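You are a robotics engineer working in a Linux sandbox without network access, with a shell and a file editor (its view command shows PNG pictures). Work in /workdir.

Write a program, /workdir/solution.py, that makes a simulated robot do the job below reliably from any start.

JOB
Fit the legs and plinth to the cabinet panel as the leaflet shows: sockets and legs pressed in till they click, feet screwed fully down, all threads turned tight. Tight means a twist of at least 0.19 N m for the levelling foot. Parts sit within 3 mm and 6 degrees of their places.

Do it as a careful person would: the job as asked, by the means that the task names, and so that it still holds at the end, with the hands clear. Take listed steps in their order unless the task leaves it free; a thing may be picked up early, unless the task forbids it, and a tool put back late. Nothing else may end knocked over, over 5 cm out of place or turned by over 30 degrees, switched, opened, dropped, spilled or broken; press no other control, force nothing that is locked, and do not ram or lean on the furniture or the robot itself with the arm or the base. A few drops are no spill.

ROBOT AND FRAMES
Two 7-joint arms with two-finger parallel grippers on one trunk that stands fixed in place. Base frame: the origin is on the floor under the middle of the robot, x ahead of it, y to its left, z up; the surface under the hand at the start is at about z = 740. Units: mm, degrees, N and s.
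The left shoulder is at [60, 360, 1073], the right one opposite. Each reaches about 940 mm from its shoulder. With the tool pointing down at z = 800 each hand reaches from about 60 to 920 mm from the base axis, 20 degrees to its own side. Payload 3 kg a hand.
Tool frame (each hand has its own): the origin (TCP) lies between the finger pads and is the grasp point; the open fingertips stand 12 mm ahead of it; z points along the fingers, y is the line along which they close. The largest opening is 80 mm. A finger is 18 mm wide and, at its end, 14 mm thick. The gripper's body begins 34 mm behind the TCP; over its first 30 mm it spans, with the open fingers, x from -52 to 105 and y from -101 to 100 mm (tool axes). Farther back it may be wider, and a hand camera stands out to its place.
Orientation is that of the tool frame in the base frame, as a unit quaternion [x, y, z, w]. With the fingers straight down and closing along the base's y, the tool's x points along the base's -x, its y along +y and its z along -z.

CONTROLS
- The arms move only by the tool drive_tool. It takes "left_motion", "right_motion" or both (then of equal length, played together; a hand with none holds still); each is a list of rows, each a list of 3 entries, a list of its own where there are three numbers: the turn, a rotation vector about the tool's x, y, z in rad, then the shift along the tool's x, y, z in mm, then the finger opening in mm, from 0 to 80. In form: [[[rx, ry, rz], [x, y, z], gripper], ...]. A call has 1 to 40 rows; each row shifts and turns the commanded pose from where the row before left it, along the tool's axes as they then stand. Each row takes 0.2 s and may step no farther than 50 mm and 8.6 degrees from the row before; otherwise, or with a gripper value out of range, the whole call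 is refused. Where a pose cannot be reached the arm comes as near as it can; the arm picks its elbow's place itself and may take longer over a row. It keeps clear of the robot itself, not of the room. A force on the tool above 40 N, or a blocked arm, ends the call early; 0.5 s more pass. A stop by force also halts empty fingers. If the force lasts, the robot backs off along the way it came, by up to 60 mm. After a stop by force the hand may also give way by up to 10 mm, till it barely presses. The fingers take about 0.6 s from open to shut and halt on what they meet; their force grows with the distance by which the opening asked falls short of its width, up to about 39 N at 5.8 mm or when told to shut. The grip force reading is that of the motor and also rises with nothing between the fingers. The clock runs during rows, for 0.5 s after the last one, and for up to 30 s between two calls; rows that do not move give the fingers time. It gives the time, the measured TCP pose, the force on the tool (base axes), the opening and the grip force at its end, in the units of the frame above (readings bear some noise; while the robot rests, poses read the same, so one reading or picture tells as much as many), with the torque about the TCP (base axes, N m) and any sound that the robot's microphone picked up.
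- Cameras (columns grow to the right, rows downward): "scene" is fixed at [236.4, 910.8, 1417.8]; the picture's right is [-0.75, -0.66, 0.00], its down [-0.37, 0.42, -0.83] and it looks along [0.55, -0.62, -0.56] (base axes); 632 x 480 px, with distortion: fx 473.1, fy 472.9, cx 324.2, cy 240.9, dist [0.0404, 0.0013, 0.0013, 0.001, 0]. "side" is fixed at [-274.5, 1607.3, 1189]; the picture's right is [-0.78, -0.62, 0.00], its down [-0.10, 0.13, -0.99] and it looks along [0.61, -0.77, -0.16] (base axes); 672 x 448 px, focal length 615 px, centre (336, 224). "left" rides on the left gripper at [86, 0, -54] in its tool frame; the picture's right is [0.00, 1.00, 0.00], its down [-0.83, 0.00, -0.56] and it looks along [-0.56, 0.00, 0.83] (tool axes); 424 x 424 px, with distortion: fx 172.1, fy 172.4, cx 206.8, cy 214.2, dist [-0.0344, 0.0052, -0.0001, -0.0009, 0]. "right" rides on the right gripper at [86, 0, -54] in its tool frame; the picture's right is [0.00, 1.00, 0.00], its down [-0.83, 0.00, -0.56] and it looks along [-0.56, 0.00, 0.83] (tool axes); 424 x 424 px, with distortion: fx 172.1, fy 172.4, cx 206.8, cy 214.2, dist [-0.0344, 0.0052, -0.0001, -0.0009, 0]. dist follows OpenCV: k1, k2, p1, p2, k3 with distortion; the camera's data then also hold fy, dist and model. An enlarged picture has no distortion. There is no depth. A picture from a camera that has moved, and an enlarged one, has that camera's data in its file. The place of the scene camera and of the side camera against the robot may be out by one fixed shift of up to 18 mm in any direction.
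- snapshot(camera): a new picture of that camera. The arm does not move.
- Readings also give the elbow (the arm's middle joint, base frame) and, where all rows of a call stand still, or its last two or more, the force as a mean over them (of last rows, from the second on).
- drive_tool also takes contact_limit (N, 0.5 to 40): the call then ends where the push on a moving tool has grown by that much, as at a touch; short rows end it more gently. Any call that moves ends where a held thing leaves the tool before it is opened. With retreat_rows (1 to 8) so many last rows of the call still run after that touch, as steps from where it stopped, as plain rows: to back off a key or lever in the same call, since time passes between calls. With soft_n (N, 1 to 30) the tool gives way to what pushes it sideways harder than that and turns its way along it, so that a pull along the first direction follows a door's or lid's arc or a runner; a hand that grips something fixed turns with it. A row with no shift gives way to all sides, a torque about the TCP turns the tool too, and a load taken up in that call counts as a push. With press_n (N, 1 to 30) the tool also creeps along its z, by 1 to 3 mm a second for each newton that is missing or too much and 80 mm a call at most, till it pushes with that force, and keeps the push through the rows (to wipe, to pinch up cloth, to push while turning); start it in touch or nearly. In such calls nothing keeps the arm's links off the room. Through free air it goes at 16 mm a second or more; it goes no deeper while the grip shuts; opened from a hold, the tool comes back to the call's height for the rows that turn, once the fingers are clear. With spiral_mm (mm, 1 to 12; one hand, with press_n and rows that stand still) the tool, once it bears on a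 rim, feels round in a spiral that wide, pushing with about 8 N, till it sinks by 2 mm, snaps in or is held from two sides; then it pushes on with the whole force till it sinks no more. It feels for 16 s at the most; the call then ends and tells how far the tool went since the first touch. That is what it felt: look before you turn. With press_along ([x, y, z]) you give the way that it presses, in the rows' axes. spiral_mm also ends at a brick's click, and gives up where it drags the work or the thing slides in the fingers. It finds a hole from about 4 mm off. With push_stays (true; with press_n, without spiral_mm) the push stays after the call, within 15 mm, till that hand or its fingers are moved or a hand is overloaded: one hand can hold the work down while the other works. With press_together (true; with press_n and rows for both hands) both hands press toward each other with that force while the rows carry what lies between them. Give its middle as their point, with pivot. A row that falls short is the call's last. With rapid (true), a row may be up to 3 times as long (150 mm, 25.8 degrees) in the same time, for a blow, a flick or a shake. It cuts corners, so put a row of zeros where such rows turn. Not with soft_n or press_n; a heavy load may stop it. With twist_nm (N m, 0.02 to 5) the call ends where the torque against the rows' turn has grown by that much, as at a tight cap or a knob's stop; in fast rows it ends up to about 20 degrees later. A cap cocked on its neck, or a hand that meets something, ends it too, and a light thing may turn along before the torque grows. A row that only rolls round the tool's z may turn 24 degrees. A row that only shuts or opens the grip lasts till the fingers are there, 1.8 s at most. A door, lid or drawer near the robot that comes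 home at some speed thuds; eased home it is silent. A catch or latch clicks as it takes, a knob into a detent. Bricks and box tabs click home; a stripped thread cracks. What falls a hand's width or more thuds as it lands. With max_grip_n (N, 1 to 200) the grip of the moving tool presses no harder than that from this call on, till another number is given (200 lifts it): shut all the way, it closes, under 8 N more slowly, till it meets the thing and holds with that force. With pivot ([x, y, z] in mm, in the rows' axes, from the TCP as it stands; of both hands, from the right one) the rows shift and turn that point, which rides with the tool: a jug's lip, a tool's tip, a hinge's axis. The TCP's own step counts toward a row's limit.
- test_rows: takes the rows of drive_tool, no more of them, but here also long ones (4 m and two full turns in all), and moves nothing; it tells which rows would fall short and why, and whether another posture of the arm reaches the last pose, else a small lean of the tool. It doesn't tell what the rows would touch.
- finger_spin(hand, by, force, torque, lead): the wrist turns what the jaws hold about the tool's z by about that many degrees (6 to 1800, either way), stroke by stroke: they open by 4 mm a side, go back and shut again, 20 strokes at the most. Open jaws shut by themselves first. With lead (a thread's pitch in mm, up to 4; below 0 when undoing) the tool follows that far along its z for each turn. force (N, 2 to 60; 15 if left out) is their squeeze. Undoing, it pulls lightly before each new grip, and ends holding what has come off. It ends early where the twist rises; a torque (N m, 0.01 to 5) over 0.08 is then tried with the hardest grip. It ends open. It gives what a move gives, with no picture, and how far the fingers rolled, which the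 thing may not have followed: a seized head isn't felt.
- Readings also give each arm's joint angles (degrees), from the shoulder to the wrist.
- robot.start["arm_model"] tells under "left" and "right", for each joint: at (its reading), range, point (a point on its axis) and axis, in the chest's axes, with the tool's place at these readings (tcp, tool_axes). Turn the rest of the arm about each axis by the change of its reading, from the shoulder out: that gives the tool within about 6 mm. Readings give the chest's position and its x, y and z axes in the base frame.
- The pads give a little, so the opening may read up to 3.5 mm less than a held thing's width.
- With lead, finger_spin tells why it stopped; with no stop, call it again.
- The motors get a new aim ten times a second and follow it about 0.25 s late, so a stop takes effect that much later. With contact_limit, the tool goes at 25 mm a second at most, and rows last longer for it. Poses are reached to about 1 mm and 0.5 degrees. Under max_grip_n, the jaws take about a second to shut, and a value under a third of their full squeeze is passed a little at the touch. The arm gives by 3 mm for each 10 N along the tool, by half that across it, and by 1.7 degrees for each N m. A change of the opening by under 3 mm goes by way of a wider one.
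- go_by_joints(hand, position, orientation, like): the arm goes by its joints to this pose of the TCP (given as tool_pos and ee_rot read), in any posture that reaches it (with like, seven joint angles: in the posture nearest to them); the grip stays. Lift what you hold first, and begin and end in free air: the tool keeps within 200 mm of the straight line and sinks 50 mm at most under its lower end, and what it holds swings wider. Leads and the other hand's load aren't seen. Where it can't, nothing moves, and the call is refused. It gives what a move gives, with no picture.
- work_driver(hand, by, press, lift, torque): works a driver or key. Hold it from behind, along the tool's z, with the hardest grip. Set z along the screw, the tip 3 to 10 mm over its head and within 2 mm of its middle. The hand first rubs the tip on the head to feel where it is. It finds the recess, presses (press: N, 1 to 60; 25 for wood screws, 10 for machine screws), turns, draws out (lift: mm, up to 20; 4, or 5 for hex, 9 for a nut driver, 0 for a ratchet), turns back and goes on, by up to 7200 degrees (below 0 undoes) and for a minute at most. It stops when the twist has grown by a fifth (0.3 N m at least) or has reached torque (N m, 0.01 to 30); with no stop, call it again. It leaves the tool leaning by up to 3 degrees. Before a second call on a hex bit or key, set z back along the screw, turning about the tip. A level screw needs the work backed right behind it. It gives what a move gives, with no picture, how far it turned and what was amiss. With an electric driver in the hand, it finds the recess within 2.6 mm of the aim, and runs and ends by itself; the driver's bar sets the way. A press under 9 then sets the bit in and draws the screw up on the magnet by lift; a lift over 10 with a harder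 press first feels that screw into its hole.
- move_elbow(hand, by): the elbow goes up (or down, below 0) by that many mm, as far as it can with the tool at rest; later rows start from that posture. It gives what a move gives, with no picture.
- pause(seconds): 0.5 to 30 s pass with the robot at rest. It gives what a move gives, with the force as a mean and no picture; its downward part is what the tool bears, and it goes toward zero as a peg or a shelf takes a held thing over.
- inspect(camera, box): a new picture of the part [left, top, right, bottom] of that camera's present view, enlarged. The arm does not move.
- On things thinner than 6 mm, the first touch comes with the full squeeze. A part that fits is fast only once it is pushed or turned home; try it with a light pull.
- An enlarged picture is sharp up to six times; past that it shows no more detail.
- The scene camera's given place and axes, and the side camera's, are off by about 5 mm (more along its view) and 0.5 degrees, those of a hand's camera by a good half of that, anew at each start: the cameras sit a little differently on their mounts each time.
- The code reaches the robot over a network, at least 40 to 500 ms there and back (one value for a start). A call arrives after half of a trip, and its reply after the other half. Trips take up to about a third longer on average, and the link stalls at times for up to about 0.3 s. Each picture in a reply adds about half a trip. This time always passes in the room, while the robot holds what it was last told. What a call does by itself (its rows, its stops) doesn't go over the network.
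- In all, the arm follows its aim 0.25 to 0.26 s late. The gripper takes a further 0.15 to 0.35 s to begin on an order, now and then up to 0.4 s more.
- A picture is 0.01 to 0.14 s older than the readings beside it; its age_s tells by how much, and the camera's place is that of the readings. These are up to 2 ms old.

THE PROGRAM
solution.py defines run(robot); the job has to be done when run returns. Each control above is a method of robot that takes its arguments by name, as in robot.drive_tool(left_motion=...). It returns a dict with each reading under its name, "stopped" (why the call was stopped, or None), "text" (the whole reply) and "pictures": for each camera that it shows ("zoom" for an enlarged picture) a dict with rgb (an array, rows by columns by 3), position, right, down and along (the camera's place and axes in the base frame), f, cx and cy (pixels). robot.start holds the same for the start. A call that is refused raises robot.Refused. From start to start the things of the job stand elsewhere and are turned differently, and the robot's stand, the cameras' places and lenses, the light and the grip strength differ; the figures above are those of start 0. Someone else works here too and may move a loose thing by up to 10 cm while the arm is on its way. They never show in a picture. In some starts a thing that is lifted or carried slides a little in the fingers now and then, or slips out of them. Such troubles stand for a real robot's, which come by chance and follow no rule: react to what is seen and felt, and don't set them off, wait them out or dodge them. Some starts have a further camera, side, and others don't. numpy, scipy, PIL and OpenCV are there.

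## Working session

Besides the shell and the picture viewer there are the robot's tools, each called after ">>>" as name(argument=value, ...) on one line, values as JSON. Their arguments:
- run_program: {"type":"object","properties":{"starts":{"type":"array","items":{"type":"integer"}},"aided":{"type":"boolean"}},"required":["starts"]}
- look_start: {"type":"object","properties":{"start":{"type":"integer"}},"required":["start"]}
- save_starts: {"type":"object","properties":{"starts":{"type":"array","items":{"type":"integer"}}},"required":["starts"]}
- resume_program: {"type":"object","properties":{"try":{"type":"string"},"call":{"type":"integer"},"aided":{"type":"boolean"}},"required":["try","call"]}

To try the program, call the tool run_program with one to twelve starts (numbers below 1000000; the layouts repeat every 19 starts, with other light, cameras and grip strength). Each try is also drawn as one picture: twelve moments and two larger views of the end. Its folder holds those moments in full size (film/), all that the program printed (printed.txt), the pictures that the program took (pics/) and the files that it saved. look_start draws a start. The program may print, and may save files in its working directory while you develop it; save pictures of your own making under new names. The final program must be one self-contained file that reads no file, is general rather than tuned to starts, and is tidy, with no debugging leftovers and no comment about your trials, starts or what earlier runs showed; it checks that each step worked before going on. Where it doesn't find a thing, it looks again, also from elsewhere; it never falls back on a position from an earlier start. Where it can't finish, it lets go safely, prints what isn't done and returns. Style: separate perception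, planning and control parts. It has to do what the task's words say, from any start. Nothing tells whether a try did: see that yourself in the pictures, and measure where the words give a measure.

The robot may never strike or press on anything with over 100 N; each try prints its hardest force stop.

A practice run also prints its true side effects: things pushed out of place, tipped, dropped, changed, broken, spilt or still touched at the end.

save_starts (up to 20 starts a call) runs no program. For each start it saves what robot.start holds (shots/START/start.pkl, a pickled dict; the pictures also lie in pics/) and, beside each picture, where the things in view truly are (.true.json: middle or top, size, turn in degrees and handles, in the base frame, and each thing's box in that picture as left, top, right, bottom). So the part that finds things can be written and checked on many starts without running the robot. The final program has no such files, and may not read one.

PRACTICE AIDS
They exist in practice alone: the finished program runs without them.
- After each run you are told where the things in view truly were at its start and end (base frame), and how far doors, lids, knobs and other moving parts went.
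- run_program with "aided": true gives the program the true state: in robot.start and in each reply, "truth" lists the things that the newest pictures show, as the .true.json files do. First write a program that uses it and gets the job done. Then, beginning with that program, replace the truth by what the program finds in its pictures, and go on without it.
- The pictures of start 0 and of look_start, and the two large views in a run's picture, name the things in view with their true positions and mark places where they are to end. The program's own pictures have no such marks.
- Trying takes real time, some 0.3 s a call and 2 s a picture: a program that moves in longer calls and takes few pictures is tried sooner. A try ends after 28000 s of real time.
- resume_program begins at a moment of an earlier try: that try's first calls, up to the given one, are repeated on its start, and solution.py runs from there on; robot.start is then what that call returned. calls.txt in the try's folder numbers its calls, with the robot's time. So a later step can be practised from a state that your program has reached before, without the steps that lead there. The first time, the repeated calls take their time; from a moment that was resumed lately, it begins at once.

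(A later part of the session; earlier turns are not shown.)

```bash
cd /workdir; cat dev/src/c_plan.py
```

```text
# ======================================================================================
# Planning
# ======================================================================================

FINGERS_DOWN = np.diag([-1.0, 1.0, -1.0])
FINGERTIP = 12.1
WORK_X, WORK_Y = 690.0, 200.0
CAMERA_PLACE = np.array([86.0, 0.0, -54.0])
HAND_SHAPE = Shape("hand", [Box((-52, -101, -110), (45, 101, -34)), Box((45, -28, -90), (106, 28, -34)),
                            Cylinder(88, -175, -110), Cylinder(60, -260, -175)])
LEG_SPACE = Shape("leg space", [Cylinder(33, -150, 5)])
HAND = HAND_SHAPE.surface(12)
HAND_PROFILE = cv2.convexHull(HAND[:, [0, 2]].astype(np.float32))[:, 0]
GRASP_ROOM, CARRY_ROOM, TRAVEL_ROOM = 7.0, 11.0, 22.0
NEARLY_UPRIGHT = 35.0


def tool_pose(position, yaw, lean=(0, 0, 0)):
    """Fingers down and the camera behind the heading yaw, then leant by a level rotation vector."""
    return Pose(position, turn(lean) @ turn(UP * yaw) @ FINGERS_DOWN)


def attitude(tool):
    """The yaw and the lean that tool_pose takes to give this pose."""
    lean = swing(-UP, tool.R[:, 2])
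    return bearing(-(turn(-lean) @ tool.R)[:, 0]), lean


def leaning(yaw, angle):
    """The lean that points the fingertips toward the heading yaw."""
    return heading(yaw - 90) * angle


def viewpoint(reach, target, yaw, height, lean=0.0):
    """A tool pose whose camera, height above the target, has it well clear of the fingers."""
    camera = target + UP * height - heading(yaw) * height * np.tan(np.radians(20 + lean))
    for _ in range(3):
        yaw, lean = bearing(target - camera), np.degrees(np.arctan2(apart(target, camera), height)) - 20
        tool = tool_pose((0, 0, 0), yaw, leaning(yaw, lean))
        tool = reach.pulled_in(tool.shifted(camera - tool(CAMERA_PLACE)))
        camera = tool(CAMERA_PLACE)
    return tool


class Reach:
    """What one arm can reach: its wrist stays within an arm's length and within its range of roll."""

    LENGTH, WRIST_BACK, WRIST_ASIDE = 716.0, 207.0, 88.0

    def __init__(self, start, side):
        model = start["arm_model"][side]
        self.shoulder = np.array(start["chest position"]) + np.array(model["point"][0]) @ np.array(start["chest axes"])
        low, high = model["range"][6]
        self.mirror = 1 if side == "left" else -1
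        self.roll_middle = (low + high) / 2 * self.mirror
        self.roll_range = (high - low) / 2

    def wrist(self, tool):
        along = tool.R[:, 2]
        point = tool.p - along * self.WRIST_BACK
        inward = self.shoulder - point
        inward -= along * (inward @ along)
        return point + inward / np.linalg.norm(inward) * self.WRIST_ASIDE

    def slack(self, tool):
        return self.LENGTH - np.linalg.norm(self.wrist(tool) - self.shoulder)

    def roll(self, tool):
        """The wrist's roll, from the middle of its range."""
        return wrap(attitude(tool)[0] - bearing(tool.p - self.shoulder) - self.roll_middle)

    def easy_posture(self, tool):
        """Rough joint angles for this pose with the elbow up and no joint wound round."""
        return [-self.mirror * bearing(tool.p - self.shoulder), 20, 0, 95, 0, 60,
                self.mirror * (self.roll(tool) + self.roll_middle)]

    def allows(self, tool, slack=0.0):
        return self.slack(tool) >= slack and abs(self.roll(tool)) < self.roll_range - 20

    def pulled_in(self, tool):
        """The nearest pose at the same height that is within the arm's length."""
        inward = heading(bearing(self.shoulder - tool.p))
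        for _ in range(20):
            if self.slack(tool) >= 0:
                break
            tool = tool.shifted(inward * (0.5 - self.slack(tool)))
        return tool

    def between(self, start, end, step, angle_step):
        """Poses from start (left out) to end, with the wrist rolling the way that its range allows."""
        (yaw0, lean0), (yaw1, lean1) = attitude(start), attitude(end)
        sweep = wrap(bearing(end.p - self.shoulder) - bearing(start.p - self.shoulder))
        expected = self.roll(end) - self.roll(start) + sweep
        change = wrap(yaw1 - yaw0)
        if abs(change) > 25:
            change += 360 * round((expected - change) / 360)
        angle = np.hypot(change, np.linalg.norm(lean1 - lean0)) * 1.05
        count = int(max(1, np.ceil(np.linalg.norm(end.p - start.p) / step), np.ceil(angle / angle_step)))
        return [tool_pose(start.p + (end.p - start.p) * t, yaw0 + change * t, lean0 + (lean1 - lean0) * t)
                for t in np.arange(1, count + 1) / count]


@dataclass(eq=False)
class Thing:
    shape: Shape
    pose: Pose

    def distance(self, points):
        return self.shape.whole.distance(self.pose.inverse()(points))

    @property
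    def points(self):
        return self.pose(self.shape.whole.points)

    @property
    def middle(self):
        return self.pose(-UP * SPECS[self.shape].length / 2)


class Bench:
    """What is known of the table: the panel, the parts on it, the loose parts and the racks."""

    def __init__(self):
        self.panel = None
        self.fitted = {}
        self.loose = []
        self.racks = []

    @property
    def table(self):
        return self.panel.p[2] - PANEL_THICKNESS if self.panel else TABLE

    def seat(self, shape, station):
        """Where a part belongs; a clip's head and the plinth's brackets face each other."""
        height = UP * SPECS[shape].seated
        if shape is PLINTH:
            return self.panel * Pose.level(height + [0, PLINTH_OFFSET, 0], 180)
        return self.panel * Pose.level(STATIONS[station] + height, 90 if shape is CLIP else 0)

    def plinth_spot(self):
        """Where the plinth stands out of the way, beyond its stand."""
        stand = self.racks[-1].pose
        return Pose.level((stand.p[0], stand.p[1] - 150, self.table + SPECS[PLINTH].length), stand.yaw)

    def on_panel(self, point):
        return PANEL.distance(self.panel.inverse()(point) * [1, 1, 0] - UP) < 0

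    def floor(self, points):
        """The height of the table or the panel under each point."""
        inside = (abs(self.panel.inverse()(points)[..., :2]) < PANEL.solids[0].high[:2] - 2).all(-1)
        return self.table + inside * PANEL_THICKNESS

    def lacking(self, held):
        """The parts of the kit that are neither fitted, nor held, nor known to lie somewhere."""
        known = [shape for shape, _ in self.fitted] + [thing.shape for thing in self.loose + held]
        return [shape for shape, count in KIT.items() for _ in range(count - known.count(shape))]

    def assembly(self):
        parts = [Thing(shape, self.panel * place) for (shape, _), place in self.fitted.items()]
        return [Thing(PANEL, self.panel)] + parts

    def assembly_shape(self):
        """The panel with its parts and its empty holes as one shape."""
        solids, lines = list(PANEL.solids), []
        for (shape, _), place in self.fitted.items():
            if shape in (SOCKET, LEG, FOOT):
                solids += [solid.shifted(place.p) for solid in shape.solids]
        for station, centre in enumerate(STATIONS):
            if (SOCKET, station) not in self.fitted:
                lines += [line + centre for line in HOLE_PAIR.lines]
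        return Shape("panel", solids, lines, 360)

    def mark_fitted(self, shape, station):
        self.fitted[shape, station] = self.panel.inverse() * self.seat(shape, station)

    def finished(self):
        """The space that the legs will take up."""
        return [Thing(LEG_SPACE, self.seat(FOOT, station)) for station in range(len(STATIONS))]

    def fixtures(self):
        return self.racks + (self.assembly() if self.panel else [])

    def obstacles(self, *without):
        return [thing for thing in self.loose + self.fixtures() if thing not in without]

    def add(self, shape, pose):
        """Note a loose part; one that stands is made level, and hidden pegs follow the rack or socket they are in."""
        if shape is CLIP and pose.tilt > 90:
            pose = pose * Pose(-UP * SPECS[CLIP].length, turn([180, 0, 0]))
        thing = Thing(shape, pose)
        if pose.tilt < 3:
            middle, yaw = thing.middle, pose.yaw
            tip = pose(-UP * (SPECS[shape].length - 4))
            holder = next((other for other in self.fixtures() if other.distance(tip) < 0), None)
            if holder and shape is LEG:
                yaw = holder.pose.yaw
            elif holder in self.racks and shape is SOCKET:
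                yaw = holder.pose.yaw + 90 + wrap(yaw - holder.pose.yaw, 90)
            thing.pose = Pose.level(middle + UP * SPECS[shape].length / 2, yaw)
        self.loose.append(thing)


def row_of(things, shape):
    """A level frame along the row in which the parts of this shape stand, and the row's half length."""
    points = np.array([thing.pose.p for thing in things if thing.shape is shape])
    ends = max(itertools.combinations(points, 2), key=lambda pair: apart(*pair))
    return Pose.level((ends[0] + ends[1]) / 2, wrap(bearing(ends[1] - ends[0]), 180)), apart(*ends) / 2


def racks_under(things, table):
    """The racks of the sockets and the legs, and the plinth's stand."""
    (sockets, socket_span), (legs, leg_span) = row_of(things, SOCKET), row_of(things, LEG)
    racks = [(sockets, socket_span + 34, 32, 18), (legs, leg_span + 27, 22, 25)]
    racks += [(thing.pose, 77, 32, 26) for thing in things if thing.shape is PLINTH]
    return [Thing(Shape("rack", [block(x, y, -height, 0)]), Pose((*pose.p[:2], table + height), pose.R))
            for pose, x, y, height in racks]


@functools.cache
def finger_points(opening):
    half = opening / 2
    finger = np.vstack([Box((-9, half, -12), (9, half + 14, 12)).surface(6),
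                        Box((-12, half, -34), (12, half + 26, -14)).surface(8)])
    return np.vstack([finger, finger * [1, -1, 1]])


def arm_points(reach, tool):
    """Points on the hand, the wrist and the forearm."""
    wrist = reach.wrist(tool)
    along = (reach.shoulder - wrist) / np.linalg.norm(reach.shoulder - wrist)
    girth = np.array([np.cross(along, UP) * a - UP * b for a, b in ((0, 65), (50, 45), (-50, 45), (68, 0), (-68, 0))])
    return np.vstack([tool(HAND), *(wrist + along * s + girth for s in range(-30, 240, 15))])


def clearance(points, things, table, cap):
    """How far the points stay from the things and the table, up to cap."""
    nearest = min(cap, points[:, 2].min() - table)
    for thing in things:
        close = points[points[:, 2] < thing.points[:, 2].max() + max(nearest, 0) + 1]
        if len(close):
            nearest = min(nearest, thing.distance(close).min())
    return nearest


def safe_height(points, things, table, room):
    """The least lift, which may be negative, that keeps the points room away from the things and the table."""
    lift = table + room - points[:, 2].min()
    while (gap := clearance(points + UP * lift, things, table, room)) < room - 1:
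        lift += max(room - gap, 3)
    return lift


def plan_route(reach, start, goal, opening, load, things, table):
    """Waypoints up, across and down. An empty hand keeps one height; a load is kept as low as the way allows."""
    poses = [start] + (reach.between(start, goal, 14, 7) if load else reach.between(start, goal, 30, 8))
    heights = []
    for pose in poses:
        hand = np.vstack([arm_points(reach, pose), pose(finger_points(round(opening)))])
        lift = safe_height(hand, things, table, CARRY_ROOM + 5 if load else TRAVEL_ROOM)
        if load:
            swaying = np.vstack([pose(load.points) + sway for sway in circle(9, 0, 4)])
            lift = max(lift, safe_height(swaying, things, table, CARRY_ROOM))
        heights.append(pose.p[2] + lift)
    heights[0], heights[-1] = max(heights[0], start.p[2]), max(heights[-1], goal.p[2])
    index = np.arange(len(poses))
    heights = (np.array(heights) - (28 if load else 0) * abs(index[:, None] - index)).max(1)
    route = [reach.pulled_in(pose.raised(height - pose.p[2])) for pose, height in zip(poses, heights)]
    return (route if load else [route[0], route[-1]]) + [goal]


def between_pads(shape, place):
    """Where the closing pads bring a part that lay at place in the tool frame."""
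    across = bearing(place.R[1])
    if shape in (SOCKET, PLINTH):
        across -= wrap(across, 90)
    place = Pose(R=turn(swing(place.R @ heading(across), (0, 1, 0)))) * place
    return place.shifted([0, -place.p[1], 0])


class Grasp:
    """A way to take a thing. It can then be let go in the attitude release, and comes to rest at the tilt rest."""

    def __init__(self, thing, tool, width=None, opening=None, final=False):
        spec, place = SPECS[thing.shape], tool.inverse() * thing.pose
        self.thing, self.tool, self.final = thing, tool, final
        self.width, self.opening = width or spec.width, opening or spec.opening
        self.load = Thing(thing.shape, between_pads(thing.shape, place))
        self.overhang = max(0.0, -place(thing.shape.points)[:, 2].min())
        self.release, self.rest = tool * self.load.pose, 0.0
        if final:
            self.release = self.release.turned(-swing(UP, self.release.R[:, 2]))

    def moved(self, pose):
        """The same grasp on the thing at another pose."""
        tool = pose * self.thing.pose.inverse() * self.tool
        return Grasp(Thing(self.thing.shape, pose), tool, self.width, self.opening, self.final)

    def back(self, gap):
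        """The tool drawn back along its axis till the TCP is gap from the thing."""
        return self.tool.shifted(-self.tool.R[:, 2] * (self.overhang + gap))

    def in_reach(self, reach, slack=0.0):
        return reach.allows(self.tool, slack) and reach.allows(self.back(48), -2)

    def room(self, reach, things, table):
        """How far the hand stays from the things on its way in; the fingers may come 5 mm nearer."""
        tools = (self.tool, self.back(17), self.back(48))
        fingers = np.vstack([tool(finger_points(self.opening)) for tool in tools])
        arm = np.vstack([arm_points(reach, tool) for tool in tools[::2]])
        return min(clearance(fingers, things, table, 15) + 5, clearance(arm, things, table, 20))


def upright_grasps(reach, thing, final):
    """Groups of grasps from the thing's top, the least leant first; a final grasp is one that can also fit it."""
    shape, pose = thing.shape, thing.pose
    point, tilt = pose(-UP * SPECS[shape].depth), swing(UP, pose.R[:, 2])
    outward, facing = bearing(point - reach.shoulder), pose.turned(-tilt).yaw
    if shape is FOOT:
        yaws = [outward + offset for offset in range(0, 360, 15)]
    elif shape is CLIP:
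        yaws = [facing + side + offset for offset in (0, -20, 20, -40, 40) for side in ((0,) if final else (0, 180))]
    else:
        yaws = [facing + offset for offset in range(0, 360, 90 if shape is LEG else 180)]
    for angle in (0, 1.5, 3, 4.5) if shape in (SOCKET, LEG) else (0,):
        yield [Grasp(thing, tool_pose(point, yaw, tilt).turned(leaning(outward, angle)), final=final) for yaw in yaws]
    if not final:
        for angle, short in [(angle, 0) for angle in range(5, 45, 6)] + [(42, 4), (48, 4), (48, 8)]:
            tools = [tool_pose(point, yaw, leaning(yaw, sign * angle)) for yaw in yaws for sign in (-1, 1)]
            yield [Grasp(thing, tool.shifted(-tool.R[:, 2] * short)) for tool in tools]


def depth_below(profile, leans):
    """How far points (tool x and z) reach below the TCP at each lean about the closing line."""
    return (profile @ [np.sin(np.radians(leans)), np.cos(np.radians(leans))]).max(0)


def plan_release(grasp):
    """Choose the attitude, as near upright as the table allows the hand, in which to let go; gives its cost."""
    load, tilts = grasp.load, np.arange(-180, 180)
    leans = wrap(np.degrees(np.arctan2(-load.pose.R[0, 2], -load.pose.R[2, 2])) + tilts)
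    floor = depth_below(load.points[:, [0, 2]], leans)
    tips = depth_below(np.array([[-9, FINGERTIP], [9, FINGERTIP]]), leans)
    free = (abs(leans) < 65) & (depth_below(HAND_PROFILE, leans) < floor - GRASP_ROOM - 1) & (tips < floor - 3)
    for rest, least, most in SPECS[load.shape].rests:
        costs = np.where(free & (abs(tilts) >= least) & (abs(tilts) <= most),
                         10 * rest + 2 * abs(abs(tilts) - rest) + abs(leans) / 2, np.inf)
        if costs.min() < np.inf:
            yaw = attitude(grasp.tool)[0]
            grasp.release = tool_pose((0, 0, 0), yaw, leaning(yaw, leans[costs.argmin()])) * load.pose
            grasp.rest = rest
            return costs.min()
    return np.inf


def righting_grasps(thing, table, rolls=(0, -12, 12, -22, 22)):
    """Groups of grasps on a thing that has toppled; those that turn it farthest toward upright come first."""
    shape, pose = thing.shape, thing.pose
    if shape is SOCKET:
        yaws = [bearing(axis) + side for axis in pose.R.T[:2] if abs(axis[2]) < 0.72 for side in (-90, 90)]
    elif 20 < pose.tilt < 160:
        yaws = [bearing(pose.R[:, 2]) + side for side in (0, 180)]
    else:
        yaws, rolls = range(0, 360, 20), (0,)
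    rated = []
    for yaw, lean, roll in itertools.product(yaws, range(-60, 61, 5), rolls):
        pointing = tool_pose((0, 0, 0), yaw, leaning(yaw, lean) + leaning(yaw + 90, roll))
        for (depth, width), short in itertools.product(SPECS[shape].pinches, (0, 4, 8)):
            tool = pointing.shifted(pose(-UP * depth) - pointing.R[:, 2] * short)
            if (HAND @ tool.R[2]).min() + tool.p[2] < table + GRASP_ROOM:
                continue
            grasp = Grasp(thing, tool, width, width + 20)
            shut = np.vstack([finger_points(width + 3), rectangle(50, 0, -32), circle(10, -32, 4)])
            if grasp.load.distance(shut).min() > 0 and thing.distance(tool(finger_points(grasp.opening))).min() > 2:
                twist = (tool * grasp.load.pose).angle_to(pose)
                off_middle = abs(depth - SPECS[shape].length / 2)
                cost = plan_release(grasp) + abs(lean) / 2 + abs(roll) + 2 * twist + 2 * short + off_middle / 2
                rated += [(cost // 8, grasp)] if cost < np.inf else []
    rated.sort(key=lambda entry: entry[0])
    return [[grasp for _, grasp in group] for _, group in itertools.groupby(rated, lambda entry: entry[0])]


def grasp_groups(reach, thing, table, final):
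    if final:
        return upright_grasps(reach, thing, True) if thing.pose.tilt < NEARLY_UPRIGHT else []
    return upright_grasps(reach, thing, False) if thing.pose.tilt < 1 else righting_grasps(thing, table)


def free_grasps(reach, groups, things, table):
    """Of each group, the grasp within reach that has the most room and turns the wrist least."""
    for group in groups:
        rated = []
        for grasp in group:
            room = grasp.room(reach, things, table) if grasp.in_reach(reach) else 0
            if room > GRASP_ROOM:
                skew = abs(wrap(grasp.load.pose.yaw, 180)) if grasp.thing.shape is CLIP else 0
                rated.append((room - abs(reach.roll(grasp.tool) + reach.roll_middle) / 30 - skew / 5, grasp))
        if rated:
            yield max(rated, key=lambda entry: entry[0])[1]


def plan_grasp(reach, thing, things, table, final=True):
    return next(free_grasps(reach, grasp_groups(reach, thing, table, final), things, table), None)


def tool_for(reach, seat, load):
    """The tool pose that puts the load on its seat, turned as its symmetry and the wrist allow best."""
    period = {SOCKET: 180, LEG: 90, FOOT: 15}.get(load.shape, 360)
    options = [seat * Pose.level((0, 0, 0), yaw) * load.pose.inverse() for yaw in range(0, 360, period)]
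    options = [tool for tool in options if reach.allows(tool, -1)]
    return min(options, key=lambda tool: tool.angle_to(tool_pose(tool.p, 0)), default=None)


def plan_pinch(reach, bench, station, skew):
    """A leaning tool pose whose closing fingers turn the clip on this leg from skew toward its place, or None."""
    seat, goal = bench.seat(CLIP, station), skew - np.clip(skew, -30, 30)
    things = [thing for thing in bench.obstacles() if thing.shape is not CLIP]
    for yaw in sorted(range(-90, 91, 5), key=lambda yaw: abs(yaw - (goal + skew) / 2)):
        head = (CLIP_REACH, (CLIP_REACH - 1) * np.sin(np.radians(goal - yaw)), -2)
        tool = seat * Pose.level((0, 0, 0), yaw) * tool_pose(head, 180, leaning(180, 45))
        if (max(abs(yaw - skew), abs(yaw - goal)) < 48 and reach.allows(tool, 0)
                and clearance(arm_points(reach, tool), things, bench.table, 10) > 5):
            return tool
    return None


def on_table(shape, pose, spot):
    """The pose shifted so that the part stands on the table with its middle over the spot."""
    thing = Thing(shape, pose)
    return pose.shifted(spot - [*thing.middle[:2], thing.points[:, 2].min()])


def free_spots(bench, things, near_y, near_x):
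    """Points on the table that are clear of the things, the roomiest and handiest first."""
    rack_y = max(rack.pose.p[1] for rack in bench.racks)
    spots = np.array([(x, y, bench.table) for x in np.arange(near_x, WORK_X + 100, 20)
                      for y in np.arange(-330, rack_y + 280, 20)])
    room = np.min([thing.distance(spots + UP * 5) for thing in things], 0)
    cost = -np.minimum(room, 115) + abs(spots[:, 0] - near_x - 50) / 5 + abs(spots[:, 1] - near_y) / 50
    return [spots[index] for index in np.argsort(cost) if room[index] > 50]


def plan_spot(carrier, grasp, reaches, bench, reserved):
    """A pose on the table, off the reserved space, at which to let go so that the next grasp has room."""
    shape, table, fetcher = grasp.thing.shape, bench.table, reaches[0]
    things = bench.obstacles(grasp.thing)
    later = things + bench.finished() * (shape in (CLIP, FOOT))
    carried = Grasp(Thing(shape, grasp.release), grasp.release * grasp.load.pose.inverse(), grasp.width, grasp.opening)
    tilt = swing(UP, grasp.release.R[:, 2])
    resting = on_table(shape, grasp.release.turned(tilt * (grasp.rest / max(grasp.release.tilt, 1e-6) - 1)), UP * table)
    toppled = grasp.rest > NEARLY_UPRIGHT
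    onward = [option for group in (righting_grasps(Thing(shape, resting), table, (0,)) if toppled else [])
              for option in group if option.rest < grasp.rest][:24]
    for spot in free_spots(bench, things + list(reserved), grasp.tool.p[1], WORK_X - (50 if grasp.rest else 100)):
        if not toppled and not fetcher.allows(tool_pose(spot + UP * SPECS[shape].length, 0), 12):
            continue
        for yaw in (0, 30, -30, 60, -60, 90, -90, 120, -120, 150, -150, 180):
            placing = carried.moved(on_table(shape, grasp.release.turned(UP * yaw), spot))
            if not (placing.in_reach(carrier, 5) and carrier.allows(placing.tool.raised(60))
                    and placing.room(carrier, things, -np.inf) > 14):
                continue
            left = Thing(shape, on_table(shape, resting.turned(UP * yaw), spot))
            if toppled:
                options = [option.moved(left.pose) for option in onward]
                if any(option.in_reach(reach, 12) and option.room(reach, things, -np.inf) > 16
                       for option in options for reach in reaches):
                    return placing.thing.pose
            elif plan_grasp(fetcher, left, later, table):
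                return placing.thing.pose
    return None


def plan_relay(reaches, thing, bench, reserved):
    """(reach, grasp, pose to let go at) that brings the thing nearest to where the first arm can fit it, or None."""
    things, plans = bench.obstacles(thing), []
    for reach, final in ((reaches[0], True), (reaches[1], False), (reaches[0], False)):
        groups = grasp_groups(reach, thing, bench.table, final)
        for grasp in itertools.islice(free_grasps(reach, groups, things, bench.table), 3):
            placed = plan_spot(reach, grasp, reaches, bench, reserved)
            if placed:
                plans.append((reach, grasp, placed))
                break
        if plans and plans[-1][1].rest == 0:
            break
    return min(plans, key=lambda plan: plan[1].rest, default=None)


def in_the_way(reaches, thing, bench):
    """The fewest loose things that have to go before a hand can take this one, or None if that does not help."""
    others = [other for other in bench.loose if other is not thing and apart(other.pose.p, thing.pose.p) < 400]
    best = None
    for reach in reaches:
        groups = grasp_groups(reach, thing, bench.table, False)
        for grasp in free_grasps(reach, groups, bench.fixtures(), bench.table):
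            blockers = [other for other in others if grasp.room(reach, [other], bench.table) <= GRASP_ROOM]
            best = blockers if best is None or len(blockers) < len(best) else best
    return best


def shut_in(reaches, bench):
    """The loose clips and feet that no hand could take, in any order, once the legs stand."""
    stuck = [thing for thing in bench.loose if thing.shape in (CLIP, FOOT)]
    fixed = bench.fixtures() + bench.finished()
    for thing in sorted(stuck, key=lambda thing: thing.pose.p[0]) * 2:
        others = [other for other in stuck if other is not thing]
        grasps = (plan_grasp(reach, thing, fixed + others, bench.table, False) for reach in reaches[::-1])
        if thing in stuck and any(grasps):
            stuck = others
    return stuck


def panel_path(start, end, pivot_x):
    """Panel poses: slide to the place where it is turned, turn, slide on."""
    spot = np.array([pivot_x, end.p[1], start.p[2]])
    change = wrap(end.yaw - start.yaw)
    stops = [(start.p, 0.0), (spot, 0.0), (spot, change), (end.p, change)]
    poses = []
    for (p0, yaw0), (p1, yaw1) in zip(stops, stops[1:]):
        count = int(max(np.ceil(apart(p0, p1) / 8), np.ceil(abs(yaw1 - yaw0) / 3)))
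        poses += [Pose.level(p0 + (p1 - p0) * t, start.yaw + yaw0 + (yaw1 - yaw0) * t)
                  for t in np.arange(1, count + 1) / max(count, 1)]
    return poses


def work_pose(bench):
    """Where the left hand reaches all four legs upright and the right hand the plinth's edge."""
    rack_edge = min(rack.pose.p[1] - 32 for rack in bench.racks if rack.pose.p[1] > bench.panel.p[1])
    return Pose.level((WORK_X, min(WORK_Y, rack_edge - np.hypot(150, 120) - 10), bench.panel.p[2]), 180)


@dataclass
class Drag:
    station: int
    handle: Pose
    pivot_x: float
    path: list
    blockers: list


def plan_drag(reach, bench, stations):
    """How to pull the panel to its work pose by a socket, with the fewest loose parts in the way."""
    height = SPECS[SOCKET].seated - SPECS[SOCKET].depth
    goal, rim, best = work_pose(bench), PANEL.surface(9), None
    for pivot_x in np.linspace(goal.p[0], bench.panel.p[0] + 30, 7):
        path = panel_path(bench.panel, goal, pivot_x)
        swept = np.vstack([pose(rim[rim[:, 2] == -9]) for pose in path])
        gaps = [thing.distance(swept).min() for thing in bench.loose]
        blockers = [thing for thing, gap in zip(bench.loose, gaps) if gap < 9]
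        for station, yaw in itertools.product(stations, (0, 180)):
            handle = tool_pose(STATIONS[station] + UP * height, yaw)
            if all(reach.allows(pose * handle, 8) for pose in path):
                roll = max(abs(reach.roll(pose * handle)) for pose in path)
                cost = 100 * len(blockers) - min([gap for gap in gaps if gap >= 9] + [25]) + roll / 20
                if best is None or cost < best[0]:
                    best = cost, Drag(station, handle, pivot_x, path, blockers)
```

```bash
cd /workdir; sed -n 1,380p dev/src/e_job.py
```

```text
# ======================================================================================
# The job
# ======================================================================================

PARKING = {"left": (600, 700, 1040), "right": (690, -480, 1040)}
LOOKOUTS = {"left": [(660, 520, 1020), (760, 380, 1020), (680, 200, 1020)],
            "right": [(660, -20, 1020), (740, -120, 1020), (620, -130, 1020)]}
LOOKOUT_CHANGES = [((0, 0, 0), 0), ((20, 70, -30), 40), ((20, -70, -30), -40)]
CALIBRATION_VIEWS = {"left": [(70, 230, -15), (0, 200, 15), (-80, 210, 0), (-160, 210, 0)],
                     "right": [(20, 210, 0), (85, 200, 15), (150, 210, 0)]}
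SEARCH_AREA = (540, -300), (1000, 780)
STRAY_AREA = (530, -500), (965, 900)
PLINTH_STATIONS, LEG_ORDER = (2, 3), (2, 0, 3, 1)
NUDGES = [(np.zeros(3), 0)] + [(heading(angle) * 1.3, 0) for angle in (0, 180, 90, 270)]
TWISTS = [(np.zeros(3), angle) for angle in (4, -4, 8, -8)]
THREAD_PITCH, FOOT_TORQUE = 3.0, 0.28
PAD_TWIST = 2.0
ATTEMPTS = 6


class Missing(Failure):
    """A part is not where it was last seen."""


class Job:
    def __init__(self, robot):
        self.arms = self.left, self.right = Arm(robot, "left"), Arm(robot, "right")
        self.reaches = [arm.reach for arm in self.arms]
        self.bench = Bench()
        self.lookout_changes = itertools.cycle(LOOKOUT_CHANGES)

    # ---- getting about

    def route(self, arm, goal):
        return plan_route(arm.reach, arm.aim, goal, arm.width, arm.load, self.bench.obstacles(), self.bench.table)

    def carry(self, arm, goal):
        """Take a load slowly to goal; if it brushes against something, see how it hangs and go on."""
        for _ in range(3):
            try:
                return arm.move(*self.route(arm, goal), step=32, rest=0, contact_limit=4)
            except Blocked:
                self.rise(arm, 25)
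                self.watch_load(arm)
        raise Blocked(f"the {arm.load.shape.name} keeps meeting something")

    def go(self, arm, goal):
        if arm.load:
            self.carry(arm, goal)
        else:
            arm.move(*self.route(arm, goal), step=45)
        arm.trim(0.5)

    def park(self, arm):
        if apart(arm.aim.p, PARKING[arm.side]) > 20:
            self.go(arm, tool_pose(PARKING[arm.side], *((0,) if arm.load is None else attitude(arm.aim))))

    def travel(self, arm, goal):
        self.park(self.right if arm is self.left else self.left)
        if arm.wound_up and not arm.load:
            self.park(arm)
            arm.unwind()
        self.go(arm, goal)

    def rise(self, arm, height):
        arm.move(arm.reach.pulled_in(arm.aim.raised(height)), step=15)

    def release(self, arm, opening, height):
        """Open the fingers and draw them back along the tool."""
        arm.load = None
        arm.grip(opening)
        arm.move(arm.aim.shifted(-arm.aim.R[:, 2] * height), step=15)

    # ---- looking

    def look(self, arm, points=None, things=()):
        """A view that knows of the load and these things as standing in the way."""
        view = arm.look(points)
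        view.screens += [(thing.shape, thing.pose) for thing in things if thing.shape in SPECS]
        if arm.load:
            view.screens.append((arm.load.shape, arm.pose * arm.load.pose))
        return view

    def close_up(self, arm, shape, pose):
        others = [thing for thing in self.bench.obstacles()
                  if thing.shape is not shape or np.linalg.norm(thing.pose.p - pose.p) > 20]
        return self.look(arm, np.vstack([pose(shape.points) + shift for shift in circle(8, 0, 4)]), others)

    def tour(self, arm, poses, points=None, things=()):
        views = []
        for pose in poses:
            self.travel(arm, pose)
            views.append(self.look(arm, points, things))
        return views

    def look_around(self, arm, change, things=()):
        shift, yaw = change
        if not arm.load:
            arm.opening = 80.0
        return self.tour(arm, [tool_pose(np.add(place, shift), yaw) for place in LOOKOUTS[arm.side]], None, things)

    def touch_panel(self):
        """Take the panel's height by touch."""
        arm, panel = self.left, self.bench.panel
        tool = tool_pose(panel.p + UP * FINGERTIP, 0)
        arm.opening = 0.0
        self.travel(arm, tool.raised(40))
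        arm.move(tool.raised(12))
        if arm.feel(tool.raised(-12), 5) < 2:
            raise Failure("the panel is not under the fingers")
        self.bench.panel = panel.raised(arm.pose.p[2] - tool.p[2])
        self.rise(arm, 20)
        arm.opening = 80.0

    def calibrate_camera(self, arm, panel_doubt):
        known = self.bench.panel
        views = self.tour(arm, [viewpoint(arm.reach, known.p, *view) for view in CALIBRATION_VIEWS[arm.side]])
        panel = find_panel(views[-1:], known.p - 300, known.p + 300, known.p[2])
        if panel is None or apart(panel.p, known.p) < 15:
            panel = known
        for reach in (14, 3):
            sightings = sight_holes(panel, views, reach)
            if len(sightings) < 12:
                raise Failure("the panel's holes do not show clearly")
            mount, panel, error = calibrate(panel, sightings, panel_doubt)
            for view in views:
                view.camera = view.given * mount
        if error > 0.6:
            raise Failure("the views of the panel do not agree")
        arm.mount, self.bench.panel = mount, panel

    def survey(self):
        """Find the panel, check both cameras against its holes, and find the parts as they are laid out."""
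        self.bench, change = Bench(), next(self.lookout_changes)
        bench, left_views = self.bench, self.look_around(self.left, change)
        bench.panel = find_panel(left_views, *SEARCH_AREA, TABLE + PANEL_THICKNESS)
        if bench.panel is None:
            raise Failure("the panel is not in sight")
        self.touch_panel()
        self.calibrate_camera(self.left, 20)
        self.calibrate_camera(self.right, 0.2)
        for view in left_views:
            view.camera = view.given * self.left.mount
        right_views = self.look_around(self.right, change)
        tops = {shape: bench.table + SPECS[shape].lying for shape in SIGNATURES}
        found = [Thing(shape, pose) for shape, pose in find_parts(tops, left_views + right_views, *SEARCH_AREA)
                 if not bench.on_panel(pose.p)]
        things = [Thing(PLINTH, self.seek_plinth(right_views))]
        for shape in SIGNATURES:
            alike = [thing for thing in found if thing.shape is shape][:KIT[shape]]
            if len(alike) < KIT[shape] and shape in (SOCKET, LEG):
                raise Failure(f"a {shape.name} is not in sight")
            things += alike
        bench.racks = racks_under(things, bench.table)
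        for thing in things:
            bench.add(thing.shape, thing.pose)
        if self.lacking():
            self.take_stock()

    def seek_plinth(self, views):
        pose = find_plinth(views, (580, -440), (900, 0), self.bench.table + SPECS[PLINTH].lying)
        if pose is None:
            raise Failure("the plinth is not in sight")
        return refine(PLINTH, pose, views, (5, 5, 5, 0, 0, 2), (6, 4, 3, 2))[0]

    def lacking(self):
        return self.bench.lacking([arm.load for arm in self.arms if arm.load])

    def take_stock(self):
        """Look round, forget the parts that have left their places, and find those that have fallen or been moved."""
        bench, change = self.bench, next(self.lookout_changes)
        views = [view for arm in self.arms for view in self.look_around(arm, change, bench.fixtures())]
        views.append(self.look(self.left, None, bench.fixtures()))
        bench.loose = [thing for thing in bench.loose
                       if thing.shape is PLINTH or is_there(thing.shape, thing.pose, views) is not False]
        for view in views:
            view.screens += [(thing.shape, thing.pose) for thing in bench.loose]
        for shape in self.lacking():
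            if shape is PLINTH:
                bench.add(PLINTH, self.seek_plinth(views))
            elif any(self.examine(shape, place) for place in strays(shape, views, *STRAY_AREA, bench.panel)):
                for view in views:
                    view.screens.append((shape, bench.loose[-1].pose))
            elif not self.seek_on_legs(shape):
                raise Failure(f"a {shape.name} is not in sight")

    def seek_on_legs(self, shape):
        """See whether a clip or a foot has fallen onto a leg."""
        bench, arm = self.bench, self.left
        for station in {CLIP: PLINTH_STATIONS, FOOT: LEG_ORDER}.get(shape, ()):
            if (LEG, station) in bench.fitted and (shape, station) not in bench.fitted:
                seat = bench.seat(shape, station)
                self.travel(arm, viewpoint(arm.reach, seat.p, bench.seat(CLIP, station).yaw + 180, 210, 10))
                view = self.close_up(arm, shape, seat)
                heights = np.outer(np.arange(0, 22 if shape is FOOT else 2, 1.0), UP)
                if search(shape, seat, [view], sums(grid(1.5, 0.5), heights), (0,), 1.0)[1] > 0.35:
                    bench.mark_fitted(shape, station)
                    return True
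        return False

    def examine(self, shape, place):
        """Look at a place from three sides; if such a part lies there, note how."""
        bench, length = self.bench, SPECS[shape].length
        arm = min(self.arms, key=lambda arm: apart(place, arm.reach.shoulder))
        outward, radius = bearing(place - arm.reach.shoulder), 40 + length / 2
        space = place + np.vstack([circle(radius, -20, 8), circle(0.7 * radius, 35, 8), UP * length])
        if not arm.load:
            arm.opening = 80.0
        poses = [viewpoint(arm.reach, place, outward + side, 220, 22) for side in (-80, 0, 80)]
        pose, quality = Tumbled(shape, self.tour(arm, poses, space, bench.obstacles()), bench.floor).find(place)
        if quality < 0.28 or any(thing.distance(Thing(shape, pose).middle) < 0 for thing in bench.loose):
            return False
        bench.add(shape, pose)
        return True

    def find_panel_again(self, reach, spin):
        bench = self.bench
        views = self.tour(self.left, [viewpoint(self.left.reach, bench.panel.p, 0, 330)])
        pose, quality = locate(bench.assembly_shape(), bench.panel, views, reach, spin)
        if quality < 0.3:
            raise Failure("the panel is not where it was left")
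        bench.panel = pose

    def sight(self, arm, shape, guess, spin=0.0, reach=7.0):
        pose, quality = locate(shape, guess, [self.close_up(arm, shape, guess)], reach, spin)
        if quality < 0.3:
            raise Missing(f"the {shape.name} is not where it was expected")
        return pose

    def sight_load(self, arm):
        """The load's place in the fingers, or None if it does not show."""
        load = arm.load
        guess = arm.pose * load.pose
        pose, quality = locate_held(load.shape, guess, arm.look(guess(load.shape.whole.points * 1.1)))
        return arm.pose.inverse() * pose if quality > 0.3 else None

    def watch_load(self, arm):
        """Note it if the load has moved in the fingers; gives how far."""
        place = self.sight_load(arm) or arm.load.pose
        shift = np.linalg.norm(place.p - arm.load.pose.p)
        if shift > 4 or place.angle_to(arm.load.pose) > 4:
            arm.load.pose = place
        return shift

    def check_load(self, arm):
        place = self.sight_load(arm)
        if place is None:
            raise Failure(f"the {arm.load.shape.name} does not show in the fingers")
        arm.load.pose = place

    # ---- loose parts

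    def final_grasp(self, arm, thing):
        return plan_grasp(arm.reach, thing, self.bench.obstacles(thing), self.bench.table)

    def close_on(self, arm, grasp):
        """Bring the fingers round a part and shut them; gives the tool's pose at that moment."""
        name = grasp.thing.shape.name
        arm.move(grasp.back(28), step=20)
        arm.home_in(grasp.back(17), 1.8)
        if arm.feel(grasp.tool, 6, step=5) > 3.5:
            raise Missing(f"the fingers met something on their way to the {name}")
        tool = arm.pose
        arm.grip(0)
        if abs(arm.width - grasp.width) > 3.5:
            raise Missing(f"the fingers did not close on the {name}")
        return tool

    def pick(self, arm, grasp):
        thing = grasp.thing
        arm.opening = grasp.opening
        self.travel(arm, grasp.back(48))
        try:
            seen = self.sight(arm, thing.shape, thing.pose, {CLIP: 60, SOCKET: 4, PLINTH: 2}.get(thing.shape, 0))
            if seen.angle_to(thing.pose) > 18:
                raise Missing(f"the {thing.shape.name} has been turned")
            if thing.shape is PLINTH:
                seen = seen * Pose(((seen.inverse() * thing.pose).p[0], 0, 0))
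            grasp = grasp.moved(seen)
            tool = self.close_on(arm, grasp)
        except Missing:
            self.bench.loose.remove(thing)
            raise
        self.bench.loose.remove(thing)
        arm.grasp, arm.load = grasp, Grasp(grasp.thing, tool).load
        self.rise(arm, 20)
        if grasp.final and self.watch_load(arm) > 8:
            arm.feel(grasp.tool, 3)
            self.bench.loose.append(grasp.thing)
            self.release(arm, grasp.opening, 30)
            self.pick(arm, grasp)

    def set_down(self, arm, pose):
        """Lower the load till it touches at this pose and let go; if it is not upright, see how it comes to lie."""
        load, tool = arm.load, pose * arm.load.pose.inverse()
        self.travel(arm, tool.raised(28))
        arm.close_in(tool, (25, 22))
        if arm.feel(tool.raised(-7), 3) < 1:
            raise Failure(f"there is nothing under the {load.shape.name}")
        rest = arm.pose * load.pose
        rest = Thing(load.shape, rest.raised(pose.p[2] - rest.p[2]))
        if pose.tilt < 1:
            self.bench.add(rest.shape, rest.pose)
        self.release(arm, arm.grasp.opening, arm.grasp.overhang + 40)
        if pose.tilt >= 1 and not self.examine(rest.shape, rest.middle):
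            raise Missing(f"the {rest.shape.name} is not where it was put")

    def put_back(self, arm):
        """Set a load down, on a free spot if it can stand there, else where it came from."""
        if not arm.load:
            return
        if arm.load.shape is PLINTH:
            spot = self.bench.plinth_spot()
        else:
            spot = arm.grasp.final and plan_spot(arm.reach, arm.grasp, self.reaches, self.bench, ())
        self.set_down(arm, spot or arm.grasp.thing.pose)

    def empty_hands(self):
        for arm in self.arms:
            self.put_back(arm)

    def plinth(self):
        return next(thing for thing in self.bench.loose if thing.shape is PLINTH)

    def pick_plinth(self):
        grasp = self.final_grasp(self.right, self.plinth())
        if grasp is None:
            raise Failure("there is no room to grasp the plinth")
        self.pick(self.right, grasp)

    def move_plinth_aside(self):
        """Stand the plinth beyond everything else, unless it is there already; gives whether it was moved."""
        if apart(self.plinth().pose.p, self.bench.plinth_spot().p) < 40:
            return False
        self.pick_plinth()
        self.put_back(self.right)
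        return True

    def relay(self, thing, reserved=()):
        """Move a part, and right it, toward where the left hand can take it; gives whether there was a way."""
        plan = plan_relay(self.reaches, thing, self.bench, reserved)
        if plan:
            reach, grasp, pose = plan
            arm = self.arms[self.reaches.index(reach)]
            self.pick(arm, grasp)
            self.set_down(arm, pose)
        return bool(plan)

    def make_room(self, thing, reserved=()):
        """Move something that keeps the hands from this part; gives whether anything was moved."""
        keep_out = Thing(Shape("space", [Cylinder(130, -200, 200)]), Pose(thing.middle))
        for other in in_the_way(self.reaches, thing, self.bench) or ():
            if self.move_plinth_aside() if other.shape is PLINTH else self.relay(other, [*reserved, keep_out]):
                return True
        return self.move_plinth_aside()

    def clear_away(self, thing, reserved=()):
        while not self.relay(thing, reserved):
            if not self.make_room(thing, reserved):
                raise Failure(f"a {thing.shape.name} cannot be moved out of the way")

    def work_toward(self, shape):
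        """Take such a part in the left hand or do one thing that helps to; those that have fallen come first."""
        things = sorted((thing for thing in self.bench.loose if thing.shape is shape),
                        key=lambda thing: apart(thing.pose.p, self.left.reach.shoulder))
        fallen = [thing for thing in things if thing.pose.tilt > 1 or self.bench.on_panel(thing.middle)]
        for group in (fallen, [thing for thing in things if thing not in fallen]):
            grasp = next(filter(None, (self.final_grasp(self.left, thing) for thing in group)), None)
            if grasp:
                return self.pick(self.left, grasp)
            if any(self.relay(thing) for thing in group):
                return None
        if not any(self.make_room(thing) for thing in things):
            raise Failure(f"no {shape.name} can be brought within reach")

    def fetch(self, shape):
        """Have a part of this shape in the left hand, grasped so that it can be fitted."""
        for arm in self.arms:
            if arm.load and not (arm.load.shape is shape and arm.grasp.final):
                self.put_back(arm)
```

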